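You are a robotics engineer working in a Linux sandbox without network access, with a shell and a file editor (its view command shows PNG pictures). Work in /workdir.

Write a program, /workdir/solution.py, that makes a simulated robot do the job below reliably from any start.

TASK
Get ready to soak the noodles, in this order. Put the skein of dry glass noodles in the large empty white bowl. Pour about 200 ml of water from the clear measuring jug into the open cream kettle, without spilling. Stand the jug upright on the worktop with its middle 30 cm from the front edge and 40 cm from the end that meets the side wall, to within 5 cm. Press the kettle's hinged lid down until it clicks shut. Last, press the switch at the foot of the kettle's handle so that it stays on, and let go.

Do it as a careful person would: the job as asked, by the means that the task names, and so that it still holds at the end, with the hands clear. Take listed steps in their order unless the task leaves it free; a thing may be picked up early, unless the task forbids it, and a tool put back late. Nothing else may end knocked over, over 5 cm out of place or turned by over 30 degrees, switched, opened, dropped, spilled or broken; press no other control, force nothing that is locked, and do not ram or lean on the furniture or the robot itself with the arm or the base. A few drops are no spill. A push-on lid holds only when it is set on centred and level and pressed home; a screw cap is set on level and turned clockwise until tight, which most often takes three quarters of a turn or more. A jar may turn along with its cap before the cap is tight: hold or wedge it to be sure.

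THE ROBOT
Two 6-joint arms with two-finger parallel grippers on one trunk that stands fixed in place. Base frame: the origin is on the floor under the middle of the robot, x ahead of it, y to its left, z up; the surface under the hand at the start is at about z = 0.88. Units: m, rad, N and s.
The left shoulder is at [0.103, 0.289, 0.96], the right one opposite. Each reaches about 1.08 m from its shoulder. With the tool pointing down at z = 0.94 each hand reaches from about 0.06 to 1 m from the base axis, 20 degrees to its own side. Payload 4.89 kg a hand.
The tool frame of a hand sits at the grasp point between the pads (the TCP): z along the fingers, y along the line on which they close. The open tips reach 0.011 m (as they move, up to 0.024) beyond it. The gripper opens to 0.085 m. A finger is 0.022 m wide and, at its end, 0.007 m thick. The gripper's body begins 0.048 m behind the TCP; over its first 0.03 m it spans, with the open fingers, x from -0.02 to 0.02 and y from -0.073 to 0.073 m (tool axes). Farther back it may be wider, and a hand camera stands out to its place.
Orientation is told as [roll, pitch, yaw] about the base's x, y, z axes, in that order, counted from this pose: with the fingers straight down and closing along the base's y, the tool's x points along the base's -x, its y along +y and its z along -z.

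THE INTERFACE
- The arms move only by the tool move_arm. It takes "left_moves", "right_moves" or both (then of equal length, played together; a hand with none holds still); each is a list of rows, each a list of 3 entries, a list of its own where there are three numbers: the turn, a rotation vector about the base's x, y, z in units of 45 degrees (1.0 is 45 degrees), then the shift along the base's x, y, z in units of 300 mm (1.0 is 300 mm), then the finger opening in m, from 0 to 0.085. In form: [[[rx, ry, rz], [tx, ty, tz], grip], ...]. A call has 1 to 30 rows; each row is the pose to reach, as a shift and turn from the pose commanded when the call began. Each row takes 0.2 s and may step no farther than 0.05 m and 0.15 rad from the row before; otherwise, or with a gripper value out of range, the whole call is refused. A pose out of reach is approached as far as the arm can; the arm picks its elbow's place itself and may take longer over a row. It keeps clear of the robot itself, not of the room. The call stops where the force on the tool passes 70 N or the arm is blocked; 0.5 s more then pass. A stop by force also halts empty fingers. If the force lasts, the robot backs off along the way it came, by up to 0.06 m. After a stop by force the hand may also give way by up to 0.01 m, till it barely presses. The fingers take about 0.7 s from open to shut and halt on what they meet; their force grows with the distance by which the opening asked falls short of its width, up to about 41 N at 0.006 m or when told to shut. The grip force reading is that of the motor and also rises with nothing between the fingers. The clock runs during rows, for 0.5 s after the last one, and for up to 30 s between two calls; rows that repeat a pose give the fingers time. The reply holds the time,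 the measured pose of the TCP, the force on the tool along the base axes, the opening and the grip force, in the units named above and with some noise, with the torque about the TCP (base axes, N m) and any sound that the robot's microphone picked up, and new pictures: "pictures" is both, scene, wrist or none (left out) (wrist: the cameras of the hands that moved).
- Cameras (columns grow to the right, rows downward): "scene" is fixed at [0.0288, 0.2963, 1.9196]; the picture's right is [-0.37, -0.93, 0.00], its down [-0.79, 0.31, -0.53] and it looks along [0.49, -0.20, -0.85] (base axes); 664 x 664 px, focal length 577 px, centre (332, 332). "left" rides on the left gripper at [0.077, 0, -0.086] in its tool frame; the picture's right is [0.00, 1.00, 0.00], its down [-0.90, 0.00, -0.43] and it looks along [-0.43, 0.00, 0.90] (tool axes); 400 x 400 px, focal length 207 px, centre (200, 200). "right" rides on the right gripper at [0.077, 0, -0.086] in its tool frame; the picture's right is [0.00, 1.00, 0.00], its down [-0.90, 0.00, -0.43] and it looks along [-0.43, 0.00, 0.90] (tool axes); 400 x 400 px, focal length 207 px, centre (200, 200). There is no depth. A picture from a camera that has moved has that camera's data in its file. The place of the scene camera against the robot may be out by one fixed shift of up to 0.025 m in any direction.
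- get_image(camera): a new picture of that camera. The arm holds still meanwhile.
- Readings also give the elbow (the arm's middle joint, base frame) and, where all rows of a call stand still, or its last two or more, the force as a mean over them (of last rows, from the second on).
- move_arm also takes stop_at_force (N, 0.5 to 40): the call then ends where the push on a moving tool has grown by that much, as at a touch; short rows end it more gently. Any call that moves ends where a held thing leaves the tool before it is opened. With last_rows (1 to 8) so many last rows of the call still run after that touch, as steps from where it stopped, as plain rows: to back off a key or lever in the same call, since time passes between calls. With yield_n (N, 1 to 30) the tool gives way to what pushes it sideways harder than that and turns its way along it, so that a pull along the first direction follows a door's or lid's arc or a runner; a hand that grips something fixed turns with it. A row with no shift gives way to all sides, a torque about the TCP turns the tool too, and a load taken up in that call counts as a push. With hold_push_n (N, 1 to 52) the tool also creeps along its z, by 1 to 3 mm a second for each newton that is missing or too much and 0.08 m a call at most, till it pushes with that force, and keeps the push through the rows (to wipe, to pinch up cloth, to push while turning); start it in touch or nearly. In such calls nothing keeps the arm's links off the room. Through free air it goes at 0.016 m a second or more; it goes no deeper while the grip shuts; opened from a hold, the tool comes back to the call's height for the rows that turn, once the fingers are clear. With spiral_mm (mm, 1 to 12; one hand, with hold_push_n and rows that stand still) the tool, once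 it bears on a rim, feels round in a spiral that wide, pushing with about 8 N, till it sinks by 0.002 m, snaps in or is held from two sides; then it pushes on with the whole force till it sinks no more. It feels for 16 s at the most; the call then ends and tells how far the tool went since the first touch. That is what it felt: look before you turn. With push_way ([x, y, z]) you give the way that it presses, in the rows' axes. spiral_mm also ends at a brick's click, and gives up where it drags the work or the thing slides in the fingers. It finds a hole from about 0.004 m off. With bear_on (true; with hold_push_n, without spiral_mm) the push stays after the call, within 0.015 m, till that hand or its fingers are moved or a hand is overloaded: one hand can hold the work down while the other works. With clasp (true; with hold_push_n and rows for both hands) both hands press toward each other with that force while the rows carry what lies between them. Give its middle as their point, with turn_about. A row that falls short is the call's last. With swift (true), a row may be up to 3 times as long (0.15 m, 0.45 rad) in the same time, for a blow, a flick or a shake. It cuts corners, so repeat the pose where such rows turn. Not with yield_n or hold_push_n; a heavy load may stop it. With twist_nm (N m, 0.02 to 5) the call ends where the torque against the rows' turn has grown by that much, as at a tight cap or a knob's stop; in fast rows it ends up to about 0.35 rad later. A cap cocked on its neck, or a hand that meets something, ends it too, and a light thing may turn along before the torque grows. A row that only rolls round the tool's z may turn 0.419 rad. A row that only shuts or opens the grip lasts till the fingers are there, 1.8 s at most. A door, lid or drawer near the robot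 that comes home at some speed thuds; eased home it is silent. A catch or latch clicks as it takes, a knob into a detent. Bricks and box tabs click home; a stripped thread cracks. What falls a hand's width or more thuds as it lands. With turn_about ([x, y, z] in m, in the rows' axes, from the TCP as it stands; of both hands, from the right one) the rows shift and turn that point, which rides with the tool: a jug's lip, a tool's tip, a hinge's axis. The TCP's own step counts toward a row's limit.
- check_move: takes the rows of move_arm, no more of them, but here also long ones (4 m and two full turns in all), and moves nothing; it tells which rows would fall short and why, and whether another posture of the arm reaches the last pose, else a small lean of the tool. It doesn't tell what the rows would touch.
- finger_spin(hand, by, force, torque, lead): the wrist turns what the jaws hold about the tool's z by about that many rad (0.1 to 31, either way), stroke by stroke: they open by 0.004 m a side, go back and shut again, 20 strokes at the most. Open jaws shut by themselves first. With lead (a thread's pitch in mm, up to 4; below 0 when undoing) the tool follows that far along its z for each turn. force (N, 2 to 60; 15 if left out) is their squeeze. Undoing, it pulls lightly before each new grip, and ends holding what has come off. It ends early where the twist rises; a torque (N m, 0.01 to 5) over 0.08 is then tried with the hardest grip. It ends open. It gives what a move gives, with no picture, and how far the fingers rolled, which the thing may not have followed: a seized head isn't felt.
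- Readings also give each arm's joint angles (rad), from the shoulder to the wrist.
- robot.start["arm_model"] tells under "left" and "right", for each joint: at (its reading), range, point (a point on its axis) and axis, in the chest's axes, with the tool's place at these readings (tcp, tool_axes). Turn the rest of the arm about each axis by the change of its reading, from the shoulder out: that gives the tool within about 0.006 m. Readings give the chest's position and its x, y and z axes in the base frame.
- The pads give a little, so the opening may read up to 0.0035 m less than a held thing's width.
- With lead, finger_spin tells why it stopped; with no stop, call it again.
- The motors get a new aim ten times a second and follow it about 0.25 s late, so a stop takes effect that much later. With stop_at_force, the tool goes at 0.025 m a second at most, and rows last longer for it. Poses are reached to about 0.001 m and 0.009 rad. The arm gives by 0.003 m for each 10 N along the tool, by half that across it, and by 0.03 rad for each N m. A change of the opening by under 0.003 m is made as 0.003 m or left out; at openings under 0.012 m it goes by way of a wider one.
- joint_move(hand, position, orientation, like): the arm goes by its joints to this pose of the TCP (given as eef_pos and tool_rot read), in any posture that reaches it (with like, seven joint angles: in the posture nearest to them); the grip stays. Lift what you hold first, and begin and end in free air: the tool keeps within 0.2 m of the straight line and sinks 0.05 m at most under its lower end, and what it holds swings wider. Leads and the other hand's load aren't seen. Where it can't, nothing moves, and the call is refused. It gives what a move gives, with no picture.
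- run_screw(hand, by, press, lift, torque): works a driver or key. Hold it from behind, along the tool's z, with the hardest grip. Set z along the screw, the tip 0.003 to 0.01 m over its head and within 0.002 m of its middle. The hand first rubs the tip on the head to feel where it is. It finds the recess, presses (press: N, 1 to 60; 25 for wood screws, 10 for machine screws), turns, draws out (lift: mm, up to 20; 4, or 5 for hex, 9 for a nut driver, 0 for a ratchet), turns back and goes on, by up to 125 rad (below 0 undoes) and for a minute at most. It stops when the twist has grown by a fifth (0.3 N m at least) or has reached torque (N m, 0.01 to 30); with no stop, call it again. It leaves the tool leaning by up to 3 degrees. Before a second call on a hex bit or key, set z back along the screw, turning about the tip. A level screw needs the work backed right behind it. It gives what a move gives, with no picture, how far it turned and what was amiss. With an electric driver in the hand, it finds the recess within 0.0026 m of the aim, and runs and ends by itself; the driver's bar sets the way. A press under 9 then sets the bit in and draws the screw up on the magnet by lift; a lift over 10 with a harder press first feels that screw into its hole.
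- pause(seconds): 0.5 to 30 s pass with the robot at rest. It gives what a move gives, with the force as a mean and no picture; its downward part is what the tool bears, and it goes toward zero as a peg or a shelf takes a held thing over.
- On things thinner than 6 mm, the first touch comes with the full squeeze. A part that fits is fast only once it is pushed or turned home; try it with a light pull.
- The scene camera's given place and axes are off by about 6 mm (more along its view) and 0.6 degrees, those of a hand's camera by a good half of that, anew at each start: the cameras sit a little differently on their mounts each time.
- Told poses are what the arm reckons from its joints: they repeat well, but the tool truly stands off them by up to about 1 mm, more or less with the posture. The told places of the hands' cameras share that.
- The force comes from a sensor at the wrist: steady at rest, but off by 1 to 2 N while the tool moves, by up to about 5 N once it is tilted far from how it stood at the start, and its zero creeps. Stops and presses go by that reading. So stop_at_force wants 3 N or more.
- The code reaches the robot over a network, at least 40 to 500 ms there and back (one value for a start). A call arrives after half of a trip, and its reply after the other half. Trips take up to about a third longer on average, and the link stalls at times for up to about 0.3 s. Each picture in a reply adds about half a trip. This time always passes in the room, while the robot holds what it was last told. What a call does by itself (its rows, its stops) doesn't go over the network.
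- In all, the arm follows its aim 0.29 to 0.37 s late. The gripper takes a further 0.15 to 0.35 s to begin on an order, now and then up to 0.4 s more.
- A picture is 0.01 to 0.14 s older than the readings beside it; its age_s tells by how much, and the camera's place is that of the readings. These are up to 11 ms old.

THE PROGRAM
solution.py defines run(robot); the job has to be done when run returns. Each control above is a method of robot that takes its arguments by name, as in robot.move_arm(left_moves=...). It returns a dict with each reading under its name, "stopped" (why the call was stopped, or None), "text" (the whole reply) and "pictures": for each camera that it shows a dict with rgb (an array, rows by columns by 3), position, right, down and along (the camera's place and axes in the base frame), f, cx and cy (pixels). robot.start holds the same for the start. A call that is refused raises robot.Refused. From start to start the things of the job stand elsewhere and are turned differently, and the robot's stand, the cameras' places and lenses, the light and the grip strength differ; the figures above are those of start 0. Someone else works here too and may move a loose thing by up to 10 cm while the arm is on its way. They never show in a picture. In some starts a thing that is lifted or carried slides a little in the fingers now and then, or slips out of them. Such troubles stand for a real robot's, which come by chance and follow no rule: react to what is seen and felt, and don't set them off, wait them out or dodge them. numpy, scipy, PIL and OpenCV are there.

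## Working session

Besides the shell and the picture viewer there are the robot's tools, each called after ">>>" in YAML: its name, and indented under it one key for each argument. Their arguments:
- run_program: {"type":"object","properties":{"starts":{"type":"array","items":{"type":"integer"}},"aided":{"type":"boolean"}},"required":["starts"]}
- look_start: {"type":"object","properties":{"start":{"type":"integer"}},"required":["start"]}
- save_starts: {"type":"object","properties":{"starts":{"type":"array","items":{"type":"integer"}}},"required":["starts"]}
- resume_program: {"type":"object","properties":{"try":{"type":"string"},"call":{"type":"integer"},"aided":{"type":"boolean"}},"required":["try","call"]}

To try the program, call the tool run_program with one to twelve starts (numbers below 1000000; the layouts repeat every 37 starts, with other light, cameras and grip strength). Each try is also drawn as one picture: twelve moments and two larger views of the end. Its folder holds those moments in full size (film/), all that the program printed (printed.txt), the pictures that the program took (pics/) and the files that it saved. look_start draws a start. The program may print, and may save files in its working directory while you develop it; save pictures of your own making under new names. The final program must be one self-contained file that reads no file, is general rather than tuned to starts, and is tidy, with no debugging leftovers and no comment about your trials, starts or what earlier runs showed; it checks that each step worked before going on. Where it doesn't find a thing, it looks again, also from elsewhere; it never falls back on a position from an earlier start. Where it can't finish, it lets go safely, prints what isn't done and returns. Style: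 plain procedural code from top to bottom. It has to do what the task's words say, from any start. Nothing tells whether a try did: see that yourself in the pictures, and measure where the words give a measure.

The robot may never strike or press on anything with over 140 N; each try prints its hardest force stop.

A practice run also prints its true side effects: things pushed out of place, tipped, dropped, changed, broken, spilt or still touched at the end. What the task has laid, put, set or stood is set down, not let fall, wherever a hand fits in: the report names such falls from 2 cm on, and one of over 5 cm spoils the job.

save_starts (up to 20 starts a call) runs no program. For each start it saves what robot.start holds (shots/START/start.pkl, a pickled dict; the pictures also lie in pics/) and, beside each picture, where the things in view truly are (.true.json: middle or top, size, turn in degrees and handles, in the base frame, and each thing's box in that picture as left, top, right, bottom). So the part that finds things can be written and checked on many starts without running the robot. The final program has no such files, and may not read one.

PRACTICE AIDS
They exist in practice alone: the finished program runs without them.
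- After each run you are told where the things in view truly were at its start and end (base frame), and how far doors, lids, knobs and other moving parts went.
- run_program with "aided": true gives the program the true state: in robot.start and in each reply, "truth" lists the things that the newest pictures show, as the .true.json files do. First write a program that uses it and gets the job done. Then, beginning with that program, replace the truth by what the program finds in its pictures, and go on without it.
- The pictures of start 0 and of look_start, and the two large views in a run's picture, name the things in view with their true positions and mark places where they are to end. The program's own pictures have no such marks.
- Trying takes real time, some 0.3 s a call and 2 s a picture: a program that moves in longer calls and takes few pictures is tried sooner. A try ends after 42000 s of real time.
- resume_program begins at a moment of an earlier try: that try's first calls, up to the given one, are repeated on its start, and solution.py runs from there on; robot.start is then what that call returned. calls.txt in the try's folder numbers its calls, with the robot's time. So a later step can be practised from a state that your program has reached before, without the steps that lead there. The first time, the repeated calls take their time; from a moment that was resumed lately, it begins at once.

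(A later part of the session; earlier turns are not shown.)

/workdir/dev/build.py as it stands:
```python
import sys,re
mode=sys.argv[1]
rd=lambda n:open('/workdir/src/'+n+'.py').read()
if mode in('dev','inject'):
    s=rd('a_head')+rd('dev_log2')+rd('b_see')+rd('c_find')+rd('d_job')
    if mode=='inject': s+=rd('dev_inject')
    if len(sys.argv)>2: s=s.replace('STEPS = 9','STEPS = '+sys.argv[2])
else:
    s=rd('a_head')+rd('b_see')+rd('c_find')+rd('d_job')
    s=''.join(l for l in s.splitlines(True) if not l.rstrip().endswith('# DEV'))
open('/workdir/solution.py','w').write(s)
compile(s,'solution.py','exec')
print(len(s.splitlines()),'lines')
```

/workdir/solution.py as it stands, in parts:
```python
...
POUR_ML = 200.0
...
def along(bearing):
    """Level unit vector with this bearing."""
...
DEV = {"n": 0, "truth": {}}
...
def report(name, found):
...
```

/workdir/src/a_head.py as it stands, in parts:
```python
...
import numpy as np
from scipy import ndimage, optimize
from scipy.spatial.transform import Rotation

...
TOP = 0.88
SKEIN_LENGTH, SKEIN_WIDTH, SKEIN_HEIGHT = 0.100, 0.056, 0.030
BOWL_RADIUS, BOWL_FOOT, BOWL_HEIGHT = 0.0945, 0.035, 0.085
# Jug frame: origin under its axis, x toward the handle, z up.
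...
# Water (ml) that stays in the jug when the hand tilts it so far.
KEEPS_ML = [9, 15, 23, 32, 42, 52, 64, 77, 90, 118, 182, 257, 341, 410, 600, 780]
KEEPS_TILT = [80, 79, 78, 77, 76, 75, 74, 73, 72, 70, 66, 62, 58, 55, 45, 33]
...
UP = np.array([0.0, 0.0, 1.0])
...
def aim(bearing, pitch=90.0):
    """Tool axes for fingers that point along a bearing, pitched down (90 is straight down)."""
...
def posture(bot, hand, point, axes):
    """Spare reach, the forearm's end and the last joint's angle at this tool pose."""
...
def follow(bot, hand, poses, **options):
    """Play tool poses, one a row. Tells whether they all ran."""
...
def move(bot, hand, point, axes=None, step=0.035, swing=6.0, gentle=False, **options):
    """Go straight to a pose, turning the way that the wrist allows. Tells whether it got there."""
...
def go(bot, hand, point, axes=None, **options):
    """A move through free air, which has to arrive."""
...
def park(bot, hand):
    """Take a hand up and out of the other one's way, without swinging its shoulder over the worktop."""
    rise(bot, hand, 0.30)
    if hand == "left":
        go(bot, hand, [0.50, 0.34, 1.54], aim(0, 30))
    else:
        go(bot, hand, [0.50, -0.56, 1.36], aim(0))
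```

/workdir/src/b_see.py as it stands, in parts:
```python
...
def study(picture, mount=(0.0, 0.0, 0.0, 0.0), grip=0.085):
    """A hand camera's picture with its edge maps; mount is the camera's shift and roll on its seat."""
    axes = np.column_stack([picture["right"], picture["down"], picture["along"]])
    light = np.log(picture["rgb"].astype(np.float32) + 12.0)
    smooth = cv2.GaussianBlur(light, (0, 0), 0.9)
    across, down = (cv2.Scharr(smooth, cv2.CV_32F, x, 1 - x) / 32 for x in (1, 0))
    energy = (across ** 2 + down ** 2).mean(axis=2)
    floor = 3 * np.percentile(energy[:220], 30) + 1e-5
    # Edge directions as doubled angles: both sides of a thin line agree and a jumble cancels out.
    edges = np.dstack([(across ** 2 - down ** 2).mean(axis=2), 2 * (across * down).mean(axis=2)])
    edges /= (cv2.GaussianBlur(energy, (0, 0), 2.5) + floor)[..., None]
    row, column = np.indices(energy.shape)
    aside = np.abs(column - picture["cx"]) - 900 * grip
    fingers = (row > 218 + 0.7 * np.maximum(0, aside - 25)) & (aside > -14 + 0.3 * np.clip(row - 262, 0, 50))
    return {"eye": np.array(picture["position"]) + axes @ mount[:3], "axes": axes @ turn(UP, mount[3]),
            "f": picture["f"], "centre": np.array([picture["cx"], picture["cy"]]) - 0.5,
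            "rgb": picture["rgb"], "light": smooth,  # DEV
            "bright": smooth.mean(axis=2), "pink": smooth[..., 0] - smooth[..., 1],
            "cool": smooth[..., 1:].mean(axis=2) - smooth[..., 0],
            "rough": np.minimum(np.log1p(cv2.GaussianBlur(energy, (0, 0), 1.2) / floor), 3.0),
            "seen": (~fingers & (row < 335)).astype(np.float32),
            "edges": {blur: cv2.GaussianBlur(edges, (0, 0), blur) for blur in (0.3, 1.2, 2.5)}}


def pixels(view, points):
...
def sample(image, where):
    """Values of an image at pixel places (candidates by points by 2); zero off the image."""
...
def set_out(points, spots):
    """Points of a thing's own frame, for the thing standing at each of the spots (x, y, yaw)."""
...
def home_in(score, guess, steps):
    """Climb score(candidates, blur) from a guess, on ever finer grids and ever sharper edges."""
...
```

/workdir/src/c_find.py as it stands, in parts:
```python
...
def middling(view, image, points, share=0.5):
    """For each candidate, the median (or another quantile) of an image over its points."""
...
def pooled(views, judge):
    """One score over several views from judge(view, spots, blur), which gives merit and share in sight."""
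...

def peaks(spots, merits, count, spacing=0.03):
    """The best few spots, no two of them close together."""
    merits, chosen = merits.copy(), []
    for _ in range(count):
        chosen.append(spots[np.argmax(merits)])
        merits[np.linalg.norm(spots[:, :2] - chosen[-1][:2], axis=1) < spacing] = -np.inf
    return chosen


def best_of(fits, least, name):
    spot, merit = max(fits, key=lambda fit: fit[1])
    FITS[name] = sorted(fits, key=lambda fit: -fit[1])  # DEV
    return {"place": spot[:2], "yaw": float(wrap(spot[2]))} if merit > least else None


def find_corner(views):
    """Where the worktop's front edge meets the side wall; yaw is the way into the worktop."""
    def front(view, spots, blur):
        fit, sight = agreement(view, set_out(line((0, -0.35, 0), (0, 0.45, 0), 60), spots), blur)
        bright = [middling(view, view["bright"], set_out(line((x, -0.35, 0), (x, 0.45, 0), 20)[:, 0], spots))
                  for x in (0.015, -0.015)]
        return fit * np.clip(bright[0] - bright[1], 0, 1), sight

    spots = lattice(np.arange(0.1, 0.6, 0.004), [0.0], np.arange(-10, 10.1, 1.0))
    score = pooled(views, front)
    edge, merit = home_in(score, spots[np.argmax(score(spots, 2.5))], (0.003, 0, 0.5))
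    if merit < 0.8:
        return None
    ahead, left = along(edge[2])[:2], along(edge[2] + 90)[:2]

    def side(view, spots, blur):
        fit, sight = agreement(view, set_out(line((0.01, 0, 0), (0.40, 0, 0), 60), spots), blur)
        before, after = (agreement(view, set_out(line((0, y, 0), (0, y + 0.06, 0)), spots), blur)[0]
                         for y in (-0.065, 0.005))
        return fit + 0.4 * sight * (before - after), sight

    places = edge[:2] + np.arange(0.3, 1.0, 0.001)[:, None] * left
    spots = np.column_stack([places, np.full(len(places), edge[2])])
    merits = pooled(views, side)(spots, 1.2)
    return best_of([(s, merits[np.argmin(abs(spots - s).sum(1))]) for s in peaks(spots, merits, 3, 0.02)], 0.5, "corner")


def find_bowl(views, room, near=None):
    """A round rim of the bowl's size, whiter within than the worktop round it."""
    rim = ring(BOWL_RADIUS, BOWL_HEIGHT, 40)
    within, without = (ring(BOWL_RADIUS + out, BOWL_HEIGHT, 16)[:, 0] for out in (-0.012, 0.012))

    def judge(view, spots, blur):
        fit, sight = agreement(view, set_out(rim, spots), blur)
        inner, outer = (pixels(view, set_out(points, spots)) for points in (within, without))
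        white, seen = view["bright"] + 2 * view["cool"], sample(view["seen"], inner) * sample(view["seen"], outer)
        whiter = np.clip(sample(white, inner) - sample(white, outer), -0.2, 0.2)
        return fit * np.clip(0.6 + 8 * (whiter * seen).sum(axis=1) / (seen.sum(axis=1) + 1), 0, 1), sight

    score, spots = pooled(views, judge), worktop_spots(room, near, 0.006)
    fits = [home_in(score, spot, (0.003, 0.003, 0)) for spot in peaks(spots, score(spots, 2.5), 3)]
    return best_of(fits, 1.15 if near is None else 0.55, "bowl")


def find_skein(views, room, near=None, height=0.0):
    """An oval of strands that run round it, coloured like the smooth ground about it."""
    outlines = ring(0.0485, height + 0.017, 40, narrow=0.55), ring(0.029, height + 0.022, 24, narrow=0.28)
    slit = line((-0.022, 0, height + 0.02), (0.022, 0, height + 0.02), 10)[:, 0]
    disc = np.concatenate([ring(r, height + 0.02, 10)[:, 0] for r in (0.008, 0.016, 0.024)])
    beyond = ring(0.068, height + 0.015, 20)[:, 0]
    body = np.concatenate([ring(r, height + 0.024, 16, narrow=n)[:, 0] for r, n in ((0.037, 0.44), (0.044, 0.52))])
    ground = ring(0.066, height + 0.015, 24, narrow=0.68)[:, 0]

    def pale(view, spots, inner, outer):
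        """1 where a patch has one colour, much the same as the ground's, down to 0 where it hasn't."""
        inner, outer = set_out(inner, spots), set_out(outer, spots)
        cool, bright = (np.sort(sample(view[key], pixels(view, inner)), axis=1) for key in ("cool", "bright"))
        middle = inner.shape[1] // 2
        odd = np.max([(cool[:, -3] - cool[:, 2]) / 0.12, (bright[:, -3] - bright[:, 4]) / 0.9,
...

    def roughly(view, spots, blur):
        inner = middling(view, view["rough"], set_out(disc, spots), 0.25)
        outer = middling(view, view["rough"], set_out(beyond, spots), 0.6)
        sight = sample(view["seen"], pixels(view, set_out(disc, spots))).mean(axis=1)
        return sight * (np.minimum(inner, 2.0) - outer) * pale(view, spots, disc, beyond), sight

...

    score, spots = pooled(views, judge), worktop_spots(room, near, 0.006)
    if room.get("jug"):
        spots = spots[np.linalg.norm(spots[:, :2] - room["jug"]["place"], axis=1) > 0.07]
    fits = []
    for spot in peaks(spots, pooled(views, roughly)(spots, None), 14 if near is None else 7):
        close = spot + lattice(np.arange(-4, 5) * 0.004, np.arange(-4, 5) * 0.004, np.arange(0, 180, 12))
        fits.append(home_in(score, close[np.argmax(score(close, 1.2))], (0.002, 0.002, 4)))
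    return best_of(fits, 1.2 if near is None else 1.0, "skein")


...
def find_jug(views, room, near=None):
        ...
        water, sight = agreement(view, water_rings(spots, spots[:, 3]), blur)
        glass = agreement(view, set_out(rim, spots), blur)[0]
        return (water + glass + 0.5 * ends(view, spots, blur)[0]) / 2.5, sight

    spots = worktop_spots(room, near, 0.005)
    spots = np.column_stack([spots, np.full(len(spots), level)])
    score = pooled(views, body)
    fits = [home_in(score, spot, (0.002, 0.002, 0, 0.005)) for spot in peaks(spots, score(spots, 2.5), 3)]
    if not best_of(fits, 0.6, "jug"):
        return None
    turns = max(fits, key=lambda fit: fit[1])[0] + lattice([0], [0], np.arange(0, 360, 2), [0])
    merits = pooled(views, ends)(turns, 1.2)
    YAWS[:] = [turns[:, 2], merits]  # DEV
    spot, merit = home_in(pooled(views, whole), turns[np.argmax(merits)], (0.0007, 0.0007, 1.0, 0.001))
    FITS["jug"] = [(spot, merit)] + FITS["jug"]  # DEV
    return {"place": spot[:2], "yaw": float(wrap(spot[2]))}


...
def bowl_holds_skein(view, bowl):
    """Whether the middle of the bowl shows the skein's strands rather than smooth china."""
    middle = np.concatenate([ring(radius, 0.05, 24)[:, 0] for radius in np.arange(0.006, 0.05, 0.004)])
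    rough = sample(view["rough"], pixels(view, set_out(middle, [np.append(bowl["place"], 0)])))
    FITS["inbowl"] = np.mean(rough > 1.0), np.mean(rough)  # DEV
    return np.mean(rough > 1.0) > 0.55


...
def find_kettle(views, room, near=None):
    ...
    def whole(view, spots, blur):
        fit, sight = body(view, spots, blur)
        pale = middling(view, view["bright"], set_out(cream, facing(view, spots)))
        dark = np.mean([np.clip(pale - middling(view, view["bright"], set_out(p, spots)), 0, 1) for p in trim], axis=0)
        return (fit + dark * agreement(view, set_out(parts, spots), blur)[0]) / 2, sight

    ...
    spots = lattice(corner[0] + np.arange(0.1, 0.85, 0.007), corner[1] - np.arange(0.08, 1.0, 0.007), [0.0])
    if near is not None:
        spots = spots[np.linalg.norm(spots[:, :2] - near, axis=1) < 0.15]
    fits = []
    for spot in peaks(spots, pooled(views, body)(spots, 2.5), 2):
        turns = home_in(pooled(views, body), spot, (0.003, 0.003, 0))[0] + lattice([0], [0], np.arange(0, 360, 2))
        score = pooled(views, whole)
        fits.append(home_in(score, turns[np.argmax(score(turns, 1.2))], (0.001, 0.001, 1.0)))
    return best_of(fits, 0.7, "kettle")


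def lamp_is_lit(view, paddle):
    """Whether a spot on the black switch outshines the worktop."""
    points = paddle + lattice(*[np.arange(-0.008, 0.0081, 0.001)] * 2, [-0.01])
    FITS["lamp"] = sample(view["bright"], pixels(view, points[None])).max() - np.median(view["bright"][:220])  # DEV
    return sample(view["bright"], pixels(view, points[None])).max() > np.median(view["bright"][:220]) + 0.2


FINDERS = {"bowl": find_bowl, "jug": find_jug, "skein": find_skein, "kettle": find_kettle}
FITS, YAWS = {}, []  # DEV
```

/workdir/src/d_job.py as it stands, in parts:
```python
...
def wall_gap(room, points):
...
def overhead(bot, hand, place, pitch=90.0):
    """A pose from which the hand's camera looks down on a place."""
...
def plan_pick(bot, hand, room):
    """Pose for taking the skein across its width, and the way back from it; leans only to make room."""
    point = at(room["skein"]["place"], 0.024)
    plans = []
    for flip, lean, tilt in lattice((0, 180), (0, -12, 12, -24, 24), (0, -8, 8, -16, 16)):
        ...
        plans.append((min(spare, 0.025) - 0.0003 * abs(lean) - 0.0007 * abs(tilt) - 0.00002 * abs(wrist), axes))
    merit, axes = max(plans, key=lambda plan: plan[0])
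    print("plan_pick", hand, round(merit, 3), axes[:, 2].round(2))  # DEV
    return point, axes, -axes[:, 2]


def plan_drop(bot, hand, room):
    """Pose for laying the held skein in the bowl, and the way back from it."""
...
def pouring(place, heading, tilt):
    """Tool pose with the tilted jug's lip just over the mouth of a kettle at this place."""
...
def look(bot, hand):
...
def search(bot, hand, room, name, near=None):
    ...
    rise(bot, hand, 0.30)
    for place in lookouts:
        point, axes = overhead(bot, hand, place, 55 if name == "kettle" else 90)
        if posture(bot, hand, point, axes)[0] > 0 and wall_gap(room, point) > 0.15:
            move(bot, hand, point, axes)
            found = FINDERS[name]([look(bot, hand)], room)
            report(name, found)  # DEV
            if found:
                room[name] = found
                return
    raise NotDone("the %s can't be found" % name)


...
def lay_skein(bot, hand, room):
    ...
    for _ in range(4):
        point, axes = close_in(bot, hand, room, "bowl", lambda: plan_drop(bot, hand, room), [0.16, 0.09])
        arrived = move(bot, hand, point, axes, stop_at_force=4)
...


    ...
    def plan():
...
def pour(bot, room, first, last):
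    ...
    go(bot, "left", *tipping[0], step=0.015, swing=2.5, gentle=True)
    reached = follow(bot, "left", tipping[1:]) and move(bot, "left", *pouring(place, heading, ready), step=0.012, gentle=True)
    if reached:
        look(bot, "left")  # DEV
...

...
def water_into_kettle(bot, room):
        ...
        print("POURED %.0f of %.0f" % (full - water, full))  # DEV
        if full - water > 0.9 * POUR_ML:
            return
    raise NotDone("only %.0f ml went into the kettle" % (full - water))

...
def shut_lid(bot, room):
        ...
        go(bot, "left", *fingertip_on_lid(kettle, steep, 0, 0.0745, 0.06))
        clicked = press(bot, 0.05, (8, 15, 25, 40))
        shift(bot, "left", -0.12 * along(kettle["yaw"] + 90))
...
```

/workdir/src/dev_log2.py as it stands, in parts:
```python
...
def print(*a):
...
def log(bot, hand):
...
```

View /workdir/dev/v.png

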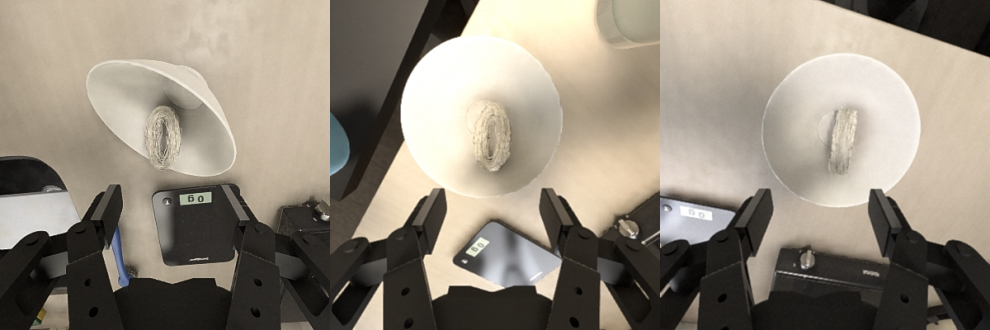

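```bash
cd /workdir && ls runs/017_start134/*.png | sed 's/.*\///' | head -16 | tr '\n' ' '; grep "SEE skein" runs/017_start134/log.txt; python dev/show.py 4 300 $(ls runs/017_start134/v*is_in_bowl.png | head -1) $(ls runs/017_start134/v*search_skein.png | head -3)
```

```text
film.png v01_start.png v02_start.png v03_close_jug000.png v04_close_skein190.png v05_close_skein095.png v06_close_skein190.png v07_close_skein190.png v08_close_skein095.png v09_skein_is_in_bowl.png v10_search_skein.png v11_search_skein.png v12_search_skein.png v13_close_skein190.png v14_close_skein095.png v15_close_bowl160.png SEE skein [0.314 0.161] yaw 173 err [ 5. -0.] -3  merit [1.66, 1.66, 1.36, 1.07]
SEE skein [0.313 0.163] yaw -6 err [4. 2.] -2  merit [1.34, 1.34, 1.25, 0.81]
SEE skein [0.314 0.162] yaw -8 err [5. 1.] -4  merit [1.64, 1.64, 1.24, 0.85]
SEE skein [0.318 0.161] yaw -14 err [ 9. -0.] -10  merit [1.45, 1.45, 1.45, 0.83]
SEE skein [0.311 0.161] yaw -0 err [ 2. -0.] 4  merit [1.33, 1.33, 1.19, 1.19]
SEE skein [0.315 0.162] yaw -8 err [6. 1.] -4  merit [1.56, 1.56, 1.55, 1.03]
SEE skein NONE  merit [1.09, 1.09, 1.06, 0.88]
SEE skein NONE  merit [1.16, 1.13, 1.13, 1.09]
SEE skein [0.314 0.161] yaw -7 err [ 5. -2.] -5  merit [1.5, 1.5, 1.5, 1.0]
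SEE skein [0.312 0.165] yaw 1 err [3. 2.] 3  merit [1.36, 1.36, 1.12, 0.78]
SEE skein [0.315 0.165] yaw -6 err [6. 2.] -4  merit [1.5, 1.5, 1.47, 0.94]
```

View /workdir/dev/v.png

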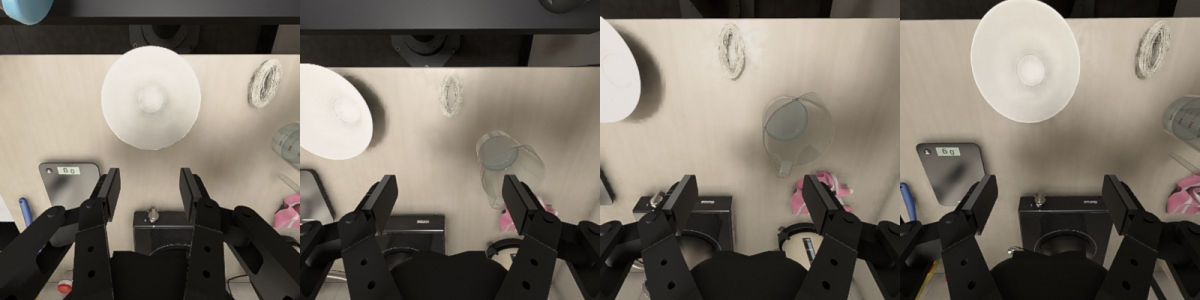

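```bash
cd /workdir && python - <<'E'
import re,glob,numpy as np
v=[]
for f in glob.glob('runs/01[4-7]*/log.txt'):
    v+=[(a,round(float(b),2),round(float(c),2)) for a,b,c in re.findall(r'in bowl (\w+) \(np.float64\(([\d.]+)\), np.float32\(([\d.]+)\)',open(f).read())]
print([x for x in v if x[0]=='False'],min(x[2] for x in v if x[0]=='True'),min(x[1] for x in v if x[0]=='True'))
for f in sorted(glob.glob('runs/01[4-6]*/log.txt')):
    L=open(f).read()
    if 'STEP lid' not in L: continue
    out=[]
    for part in L[L.index('STEP lid'):].split('STEP')[1:]:
        out.append(' '.join('%s/%s%s'%(round(1000*(eval(p)[2]-.88),1),eval(F)[2],'C' if 'click' in r else '') for p,F,r in re.findall(r' l (\[.*?\]) \[.*?\] F (\[.*?\]).*!!(.*)',part)))
    print(f[5:-8],' | '.join(out))
E
sed -n '/STEP kettle switched/,$p' runs/012_start6/printed.txt | grep -E "!!|lamp" | cut -c1-170
```

```text
[('False', 0.0, 0.03), ('False', 0.42, 0.97), ('False', 0.28, 0.79)] 2.02 0.78
014_start0 268.9/3.1 265.6/2.9C | 54.1/2.2C
014_start16 269.3/5.8 265.8/5.1C | 54.4/3.4C
014_start29 269.2/3.2 265.6/3.5C | 54.9/3.5C
014_start35 269.1/3.6 265.4/5.1C | 54.6/2.1C
015_start100 270.3/1.4 266.6/2.9C | 56.1/0.5C
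015_start102 266.9/3.3C | 55.4/2.8C
015_start108 268.7/4.9 265.5/4.6C | 54.2/4.0C
015_start79 269.3/4.1 266.0/4.6C | 54.4/2.6C
015_start81 269.4/3.6 265.7/4.1C | 54.9/3.1C
015_start83 269.0/3.9 265.5/4.8C | 54.4/2.6C
015_start86 269.6/3.4 266.1/3.9C | 55.0/2.6C
015_start95 270.0/1.7 266.5/2.3C | 55.2/0.2C
016_start112 269.6/4.1 265.7/5.6C | 55.4/2.4C
016_start113 266.1/1.7C | 54.6/2.8C
016_start115 269.7/3.8 266.2/2.7C | 54.7/2.4C
016_start119 267.3/1.4C | 54.1/2.8C
016_start121 268.8/1.1 265.4/2.7C | 54.1/0.4C
016_start126 268.5/-1.6C | 55.1/0.8C
016_start128 269.6/1.7 266.3/1.1C | 54.7/1.5C
016_start129 269.2/4.2 265.7/5.5C | 54.5/2.5C
016_start130 267.0/0.5C | 54.0/1.8C
016_start133 265.3/0.0C | 54.3/1.1C
016_start3 269.6/0.1 266.0/1.2C | 54.9/0.1C
  t=267.3 l [0.8306, 0.2549, 0.947] [-0.002, -0.606, 0.515] F [-2.7, 0.3, 1.6] T [-0.05, -0.3, -0.18] w 0.0 34.2 !! ['heard: click', "stopped in row 14 (left hand): the f
lamp False -0.6011791 click
  t=281.8 l [0.8307, 0.2556, 0.9473] [-0.007, -0.607, 0.527] F [-2.8, -0.5, 1.8] T [-0.01, -0.23, -0.14] w 0.0 34.2 !! ["stopped in row 14 (left hand): the force on the t
  t=284.9 l [0.8306, 0.2553, 0.9357] [-0.003, -0.607, 0.525] F [-2.2, -0.7, 0.7] T [0.05, -0.34, -0.09] w 0.0 35.3 !! ['heard: click', "stopped in row 12 (left hand): the
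lamp True 0.8242626 click
```

```bash
cd /workdir && python - <<'E'
import re
def edit(p,*pairs):
    s=open(p).read()
    for a,b in pairs:
        assert a in s,(p,a)
        s=s.replace(a,b)
    open(p,'w').write(s)
edit('src/a_head.py',
 ("from scipy import ndimage, optimize\n",""),
 ("SKEIN_LENGTH, SKEIN_WIDTH, SKEIN_HEIGHT = 0.100, 0.056, 0.030\n",""),
 ("KEEPS_ML = [9, 15, 23, 32, 42, 52, 64, 77, 90, 118,","KEEPS_ML = [9, 17, 26, 36, 47, 58, 70, 81, 92, 118,"),
 ('''        go(bot, hand, [0.50, -0.56, 1.36], aim(0))\n''','''        go(bot, hand, [0.50, -0.56, 1.36], aim(0))\n\n'''))
edit('src/b_see.py',
 ('''            "bright": smooth.mean(axis=2), "pink": smooth[..., 0] - smooth[..., 1],
            "cool": smooth[..., 1:].mean(axis=2) - smooth[..., 0],
''','''            "bright": smooth.mean(axis=2), "cool": smooth[..., 1:].mean(axis=2) - smooth[..., 0],
'''))
edit('src/c_find.py',
 ('''def best_of(fits, least, name):
''','''def best_of(fits, least):
    """Place and yaw of the best fit, if its merit is high enough."""
'''),
 ('''    FITS[name] = sorted(''','''    FITS[__import__("sys")._getframe(1).f_code.co_name[5:]] = sorted('''),
 (''', "bowl")''',')'),(''', "skein")''',')'),(''', "kettle")''',')'),('0.6, "jug")','0.6)'),
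 ('''    merits = pooled(views, side)(spots, 1.2)
    return best_of([(s, merits[np.argmin(abs(spots - s).sum(1))]) for s in peaks(spots, merits, 3, 0.02)], 0.5, "corner")''',
  '''    return best_of(list(zip(spots, pooled(views, side)(spots, 1.2))), 0.5)'''),
 ("def peaks(spots, merits, count, spacing=0.03):","def peaks(spots, merits, count):"),("axis=1) < spacing]","axis=1) < 0.03]"),
 ('''def find_skein(views, room, near=None, height=0.0):''','''def find_skein(views, room, near=None):'''),
 ('height + 0.017','0.017'),('height + 0.022','0.022'),('height + 0.02)','0.02)'),('height + 0.02,','0.02,'),('height + 0.015','0.015'),('height + 0.024','0.024'),
 ('''    spot, merit = home_in(pooled(views, whole), turns[np.argmax(merits)], (0.0007, 0.0007, 1.0, 0.001))
    FITS["jug"] = [(spot, merit)] + FITS["jug"]  # DEV
''','''    spot = home_in(pooled(views, whole), turns[np.argmax(merits)], (0.0007, 0.0007, 1.0, 0.001))[0]
    FITS["jug"] = [(spot, pooled(views, whole)(spot[None], 0.3)[0])] + FITS["jug"]  # DEV
'''),
 ("    return np.mean(rough > 1.0) > 0.55","    return np.mean(rough) > 1.45"),
 ('''    return sample(view["bright"], pixels(view, points[None])).max() > np.median(view["bright"][:220]) + 0.2''',
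  '''    return sample(view["bright"], pixels(view, points[None])).max() > np.median(view["bright"][:220])'''),
 ('''        dark = np.mean([np.clip(pale - middling(view, view["bright"], set_out(p, spots)), 0, 1) for p in trim], axis=0)
        return (fit + dark * agreement''','''        dark = np.clip([pale - middling(view, view["bright"], set_out(p, spots)) for p in trim], 0, 1).mean(axis=0)
        return (fit + dark * agreement'''))
edit('src/d_job.py',
 ('''    merit, axes = max(plans, key=lambda plan: plan[0])
    print("plan_pick", hand, round(merit, 3), axes[:, 2].round(2))  # DEV
''','''    axes = max(plans, key=lambda plan: plan[0])[1]
    print("plan_pick", hand, round(max(plan[0] for plan in plans), 3), axes[:, 2].round(2))  # DEV
'''),
 ('''    merit, axes = max(plans, key=lambda plan: plan[0])
    print("plan_drop", hand, round(merit, 3), axes[:, 2].round(2))  # DEV
    return point, axes, UP
''','''    print("plan_drop", hand, round(max(plan[0] for plan in plans), 3))  # DEV
    return point, max(plans, key=lambda plan: plan[0])[1], UP
'''),
 ('''    for place in lookouts:
        point, axes = overhead(bot, hand, place, 55 if name == "kettle" else 90)
        if posture(bot, hand, point, axes)[0] > 0 and wall_gap(room, point) > 0.15:
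            move(bot, hand, point, axes)
            found = FINDERS[name]([look(bot, hand)], room)
            report(name, found)  # DEV
            if found:
                room[name] = found
                return
''','''    # The second round looks only just under the camera, where a fainter likeness will do.
    for place, within in [(place, None) for place in lookouts] + [(place, place) for place in lookouts]:
        point, axes = overhead(bot, hand, place, 55 if name == "kettle" else 90)
        if posture(bot, hand, point, axes)[0] > 0 and wall_gap(room, point) > 0.15:
            move(bot, hand, point, axes)
            found = FINDERS[name]([look(bot, hand)], room, within)
            report(name, found)  # DEV
            if found:
                room[name] = found
                return
'''),
 ('''plan_drop(bot, hand, room), [0.16, 0.09])''','''plan_drop(bot, hand, room), [0.16, 0.083])'''),
 ('''    reached = follow(bot, "left", tipping[1:]) and move(bot, "left", *pouring(place, heading, ready), step=0.012, gentle=True)
''','''    reached = (follow(bot, "left", tipping[1:])
               and move(bot, "left", *pouring(place, heading, ready), step=0.012, gentle=True))
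'''),
 ("(8, 15, 25, 40)","(15, 25, 40)"))
E
python dev/build.py final && python -m pyflakes solution.py 2>&1 | head; awk 'length>118{print FILENAME": "FNR": "length}' solution.py; python - <<'E'
import ast,re
s=open('/workdir/solution.py').read(); t=ast.parse(s)
names=[n.id for x in t.body if isinstance(x,ast.Assign) for tg in x.targets for n in ast.walk(tg) if isinstance(n,ast.Name)]+[x.name for x in t.body if isinstance(x,ast.FunctionDef)]
print([n for n in names if len(re.findall(r'\b'+n+r'\b',s))<2])
for f in ast.walk(t):
    if isinstance(f,ast.FunctionDef):
        st={n.id for n in ast.walk(f) if isinstance(n,ast.Name) and isinstance(n.ctx,ast.Store)}|{a.arg for a in f.args.args}
        ld={n.id for n in ast.walk(f) if isinstance(n,ast.Name) and isinstance(n.ctx,ast.Load)}
        if st-ld-{'_'}: print(f.name,st-ld)
print(re.findall(r'\n{4,}.{30}',s), re.findall(r'[^\n]\n\n(?:def|class|# ---).{20}',s))
E
python dev/build.py dev; cd dev; python mock.py n | grep -v "{}$"; python t19.py
```

```text
1133 lines
python3.13: No module named pyflakes
[]
find_corner {'ahead'}
roughly {'blur'}
[] ['s\n\ndef study(picture, moun', 's\n\ndef facing(view, spots,', 'g\n\ndef gap_to_cone(points,', 'n\n\ndef take_skein(bot, han', 'g\n\ndef slide_jug(bot, room', 'e\n\ndef press(bot, depth, f']
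1205 lines
bowlhigh 2 [0.85 1.39 0.28 0.67 1.84] [2.15 1.89 0.4  0.84 2.21]
bowllow 2 [0.7  1.45 0.25 0.82 2.14] [1.49 1.99 0.28 0.87 2.53]
inbowl 2 [0.98 1.63 0.26 0.9  2.06] [1.56 2.13 0.28 0.94 2.66]
close_bowl160 49 [0.19 0.96 0.23 0.25 0.77] [2.52 2.4  0.55 0.98 2.73]
close_bowl090 44 [0.1  0.65 0.21 0.77 2.11] [2.71 2.02 0.56 0.92 2.68]
skein_is_in_bowl 37 [0.06 0.32 0.17 0.   0.03] [7.58 2.7  0.49 1.   2.68]
search_bowl 10 [1.22 1.95 0.26 0.09 0.41] [1.89 2.2  0.31 0.39 0.96]
```

```bash
cd /workdir && python - <<'E'
def edit(p,*pairs):
    s=open(p).read()
    for a,b in pairs:
        assert a in s,(p,a)
        s=s.replace(a,b)
    open(p,'w').write(s)
edit('src/c_find.py',
 ('''    ahead, left = along(edge[2])[:2], along(edge[2] + 90)[:2]\n''',''),
 ('''np.arange(0.3, 1.0, 0.001)[:, None] * left''','''np.arange(0.3, 1.0, 0.001)[:, None] * along(edge[2] + 90)[:2]'''),
 ('def roughly(view, spots, blur):','def roughly(view, spots, _):'))
edit('src/d_job.py',
 ('''        if full - water > 0.9 * POUR_ML:
''','''        if full - water > 0.9 * POUR_ML:
            print("%.0f of the jug's %.0f ml went into the kettle." % (full - water, full))
'''))
E
python dev/build.py final && grep -n "DEV\|FITS\|YAWS\|STEPS\|print(" solution.py; sed -n '/^def find_corner/,/^def find_bowl/p' solution.py; tail -32 solution.py
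```

```text
1133 lines
1028:            print("%.0f of the jug's %.0f ml went into the kettle." % (full - water, full))
1128:            print("Stopped: %s. Not done: %s." % (trouble, ", ".join(words for _, words in steps[number:])))
1133:        print("The hand couldn't be taken clear:", trouble)
def find_corner(views):
    """Where the worktop's front edge meets the side wall; yaw is the way into the worktop."""
    def front(view, spots, blur):
        fit, sight = agreement(view, set_out(line((0, -0.35, 0), (0, 0.45, 0), 60), spots), blur)
        bright = [middling(view, view["bright"], set_out(line((x, -0.35, 0), (x, 0.45, 0), 20)[:, 0], spots))
                  for x in (0.015, -0.015)]
        return fit * np.clip(bright[0] - bright[1], 0, 1), sight

    spots = lattice(np.arange(0.1, 0.6, 0.004), [0.0], np.arange(-10, 10.1, 1.0))
    score = pooled(views, front)
    edge, merit = home_in(score, spots[np.argmax(score(spots, 2.5))], (0.003, 0, 0.5))
    if merit < 0.8:
        return None

    def side(view, spots, blur):
        fit, sight = agreement(view, set_out(line((0.01, 0, 0), (0.40, 0, 0), 60), spots), blur)
        before, after = (agreement(view, set_out(line((0, y, 0), (0, y + 0.06, 0)), spots), blur)[0]
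                         for y in (-0.065, 0.005))
        return fit + 0.4 * sight * (before - after), sight

    places = edge[:2] + np.arange(0.3, 1.0, 0.001)[:, None] * along(edge[2] + 90)[:2]
    spots = np.column_stack([places, np.full(len(places), edge[2])])
    return best_of(list(zip(spots, pooled(views, side)(spots, 1.2))), 0.5)


def find_bowl(views, room, near=None):
def let_go(bot, room):
    """Set down whatever is in the hand, and take the hand away."""
    hand = bot["hand"]
    if bot["held"] == "jug":
        stand_jug(bot, room)
    elif bot["held"] == "skein":
        rise(bot, hand, 0.20)
        go(bot, hand, at(room["skein"]["place"], 0.20), bot["taken with"])
        move(bot, hand, at(room["skein"]["place"], 0.024), stop_at_force=4)
        bot["held"] = None
        set_grip(bot, hand, 0.076)
    park(bot, hand)


def run(robot):
    bot = {"robot": robot, "reply": robot.start, "mount": {}, "grip": {"left": 0.085, "right": 0.085},
           "hand": "left", "held": None, "heard": ""}
    # Until it is read, the jug is taken to hold somewhat more than is to be poured.
    room = {"level": level_of(1.3 * POUR_ML)}
    steps = [(survey, "finding the things"), (noodles_into_bowl, "skein into the bowl"),
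             (water_into_kettle, "water into the kettle"), (jug_to_its_place, "jug to its place"),
             (shut_lid, "lid shut"), (switch_on, "kettle switched on")]
    for number, (step, _) in enumerate(steps):
        try:
            step(bot, room)
        except (NotDone, robot.Refused) as trouble:
            print("Stopped: %s. Not done: %s." % (trouble, ", ".join(words for _, words in steps[number:])))
            break
    try:
        let_go(bot, room)
    except (NotDone, Slipped, robot.Refused) as trouble:
        print("The hand couldn't be taken clear:", trouble)
```

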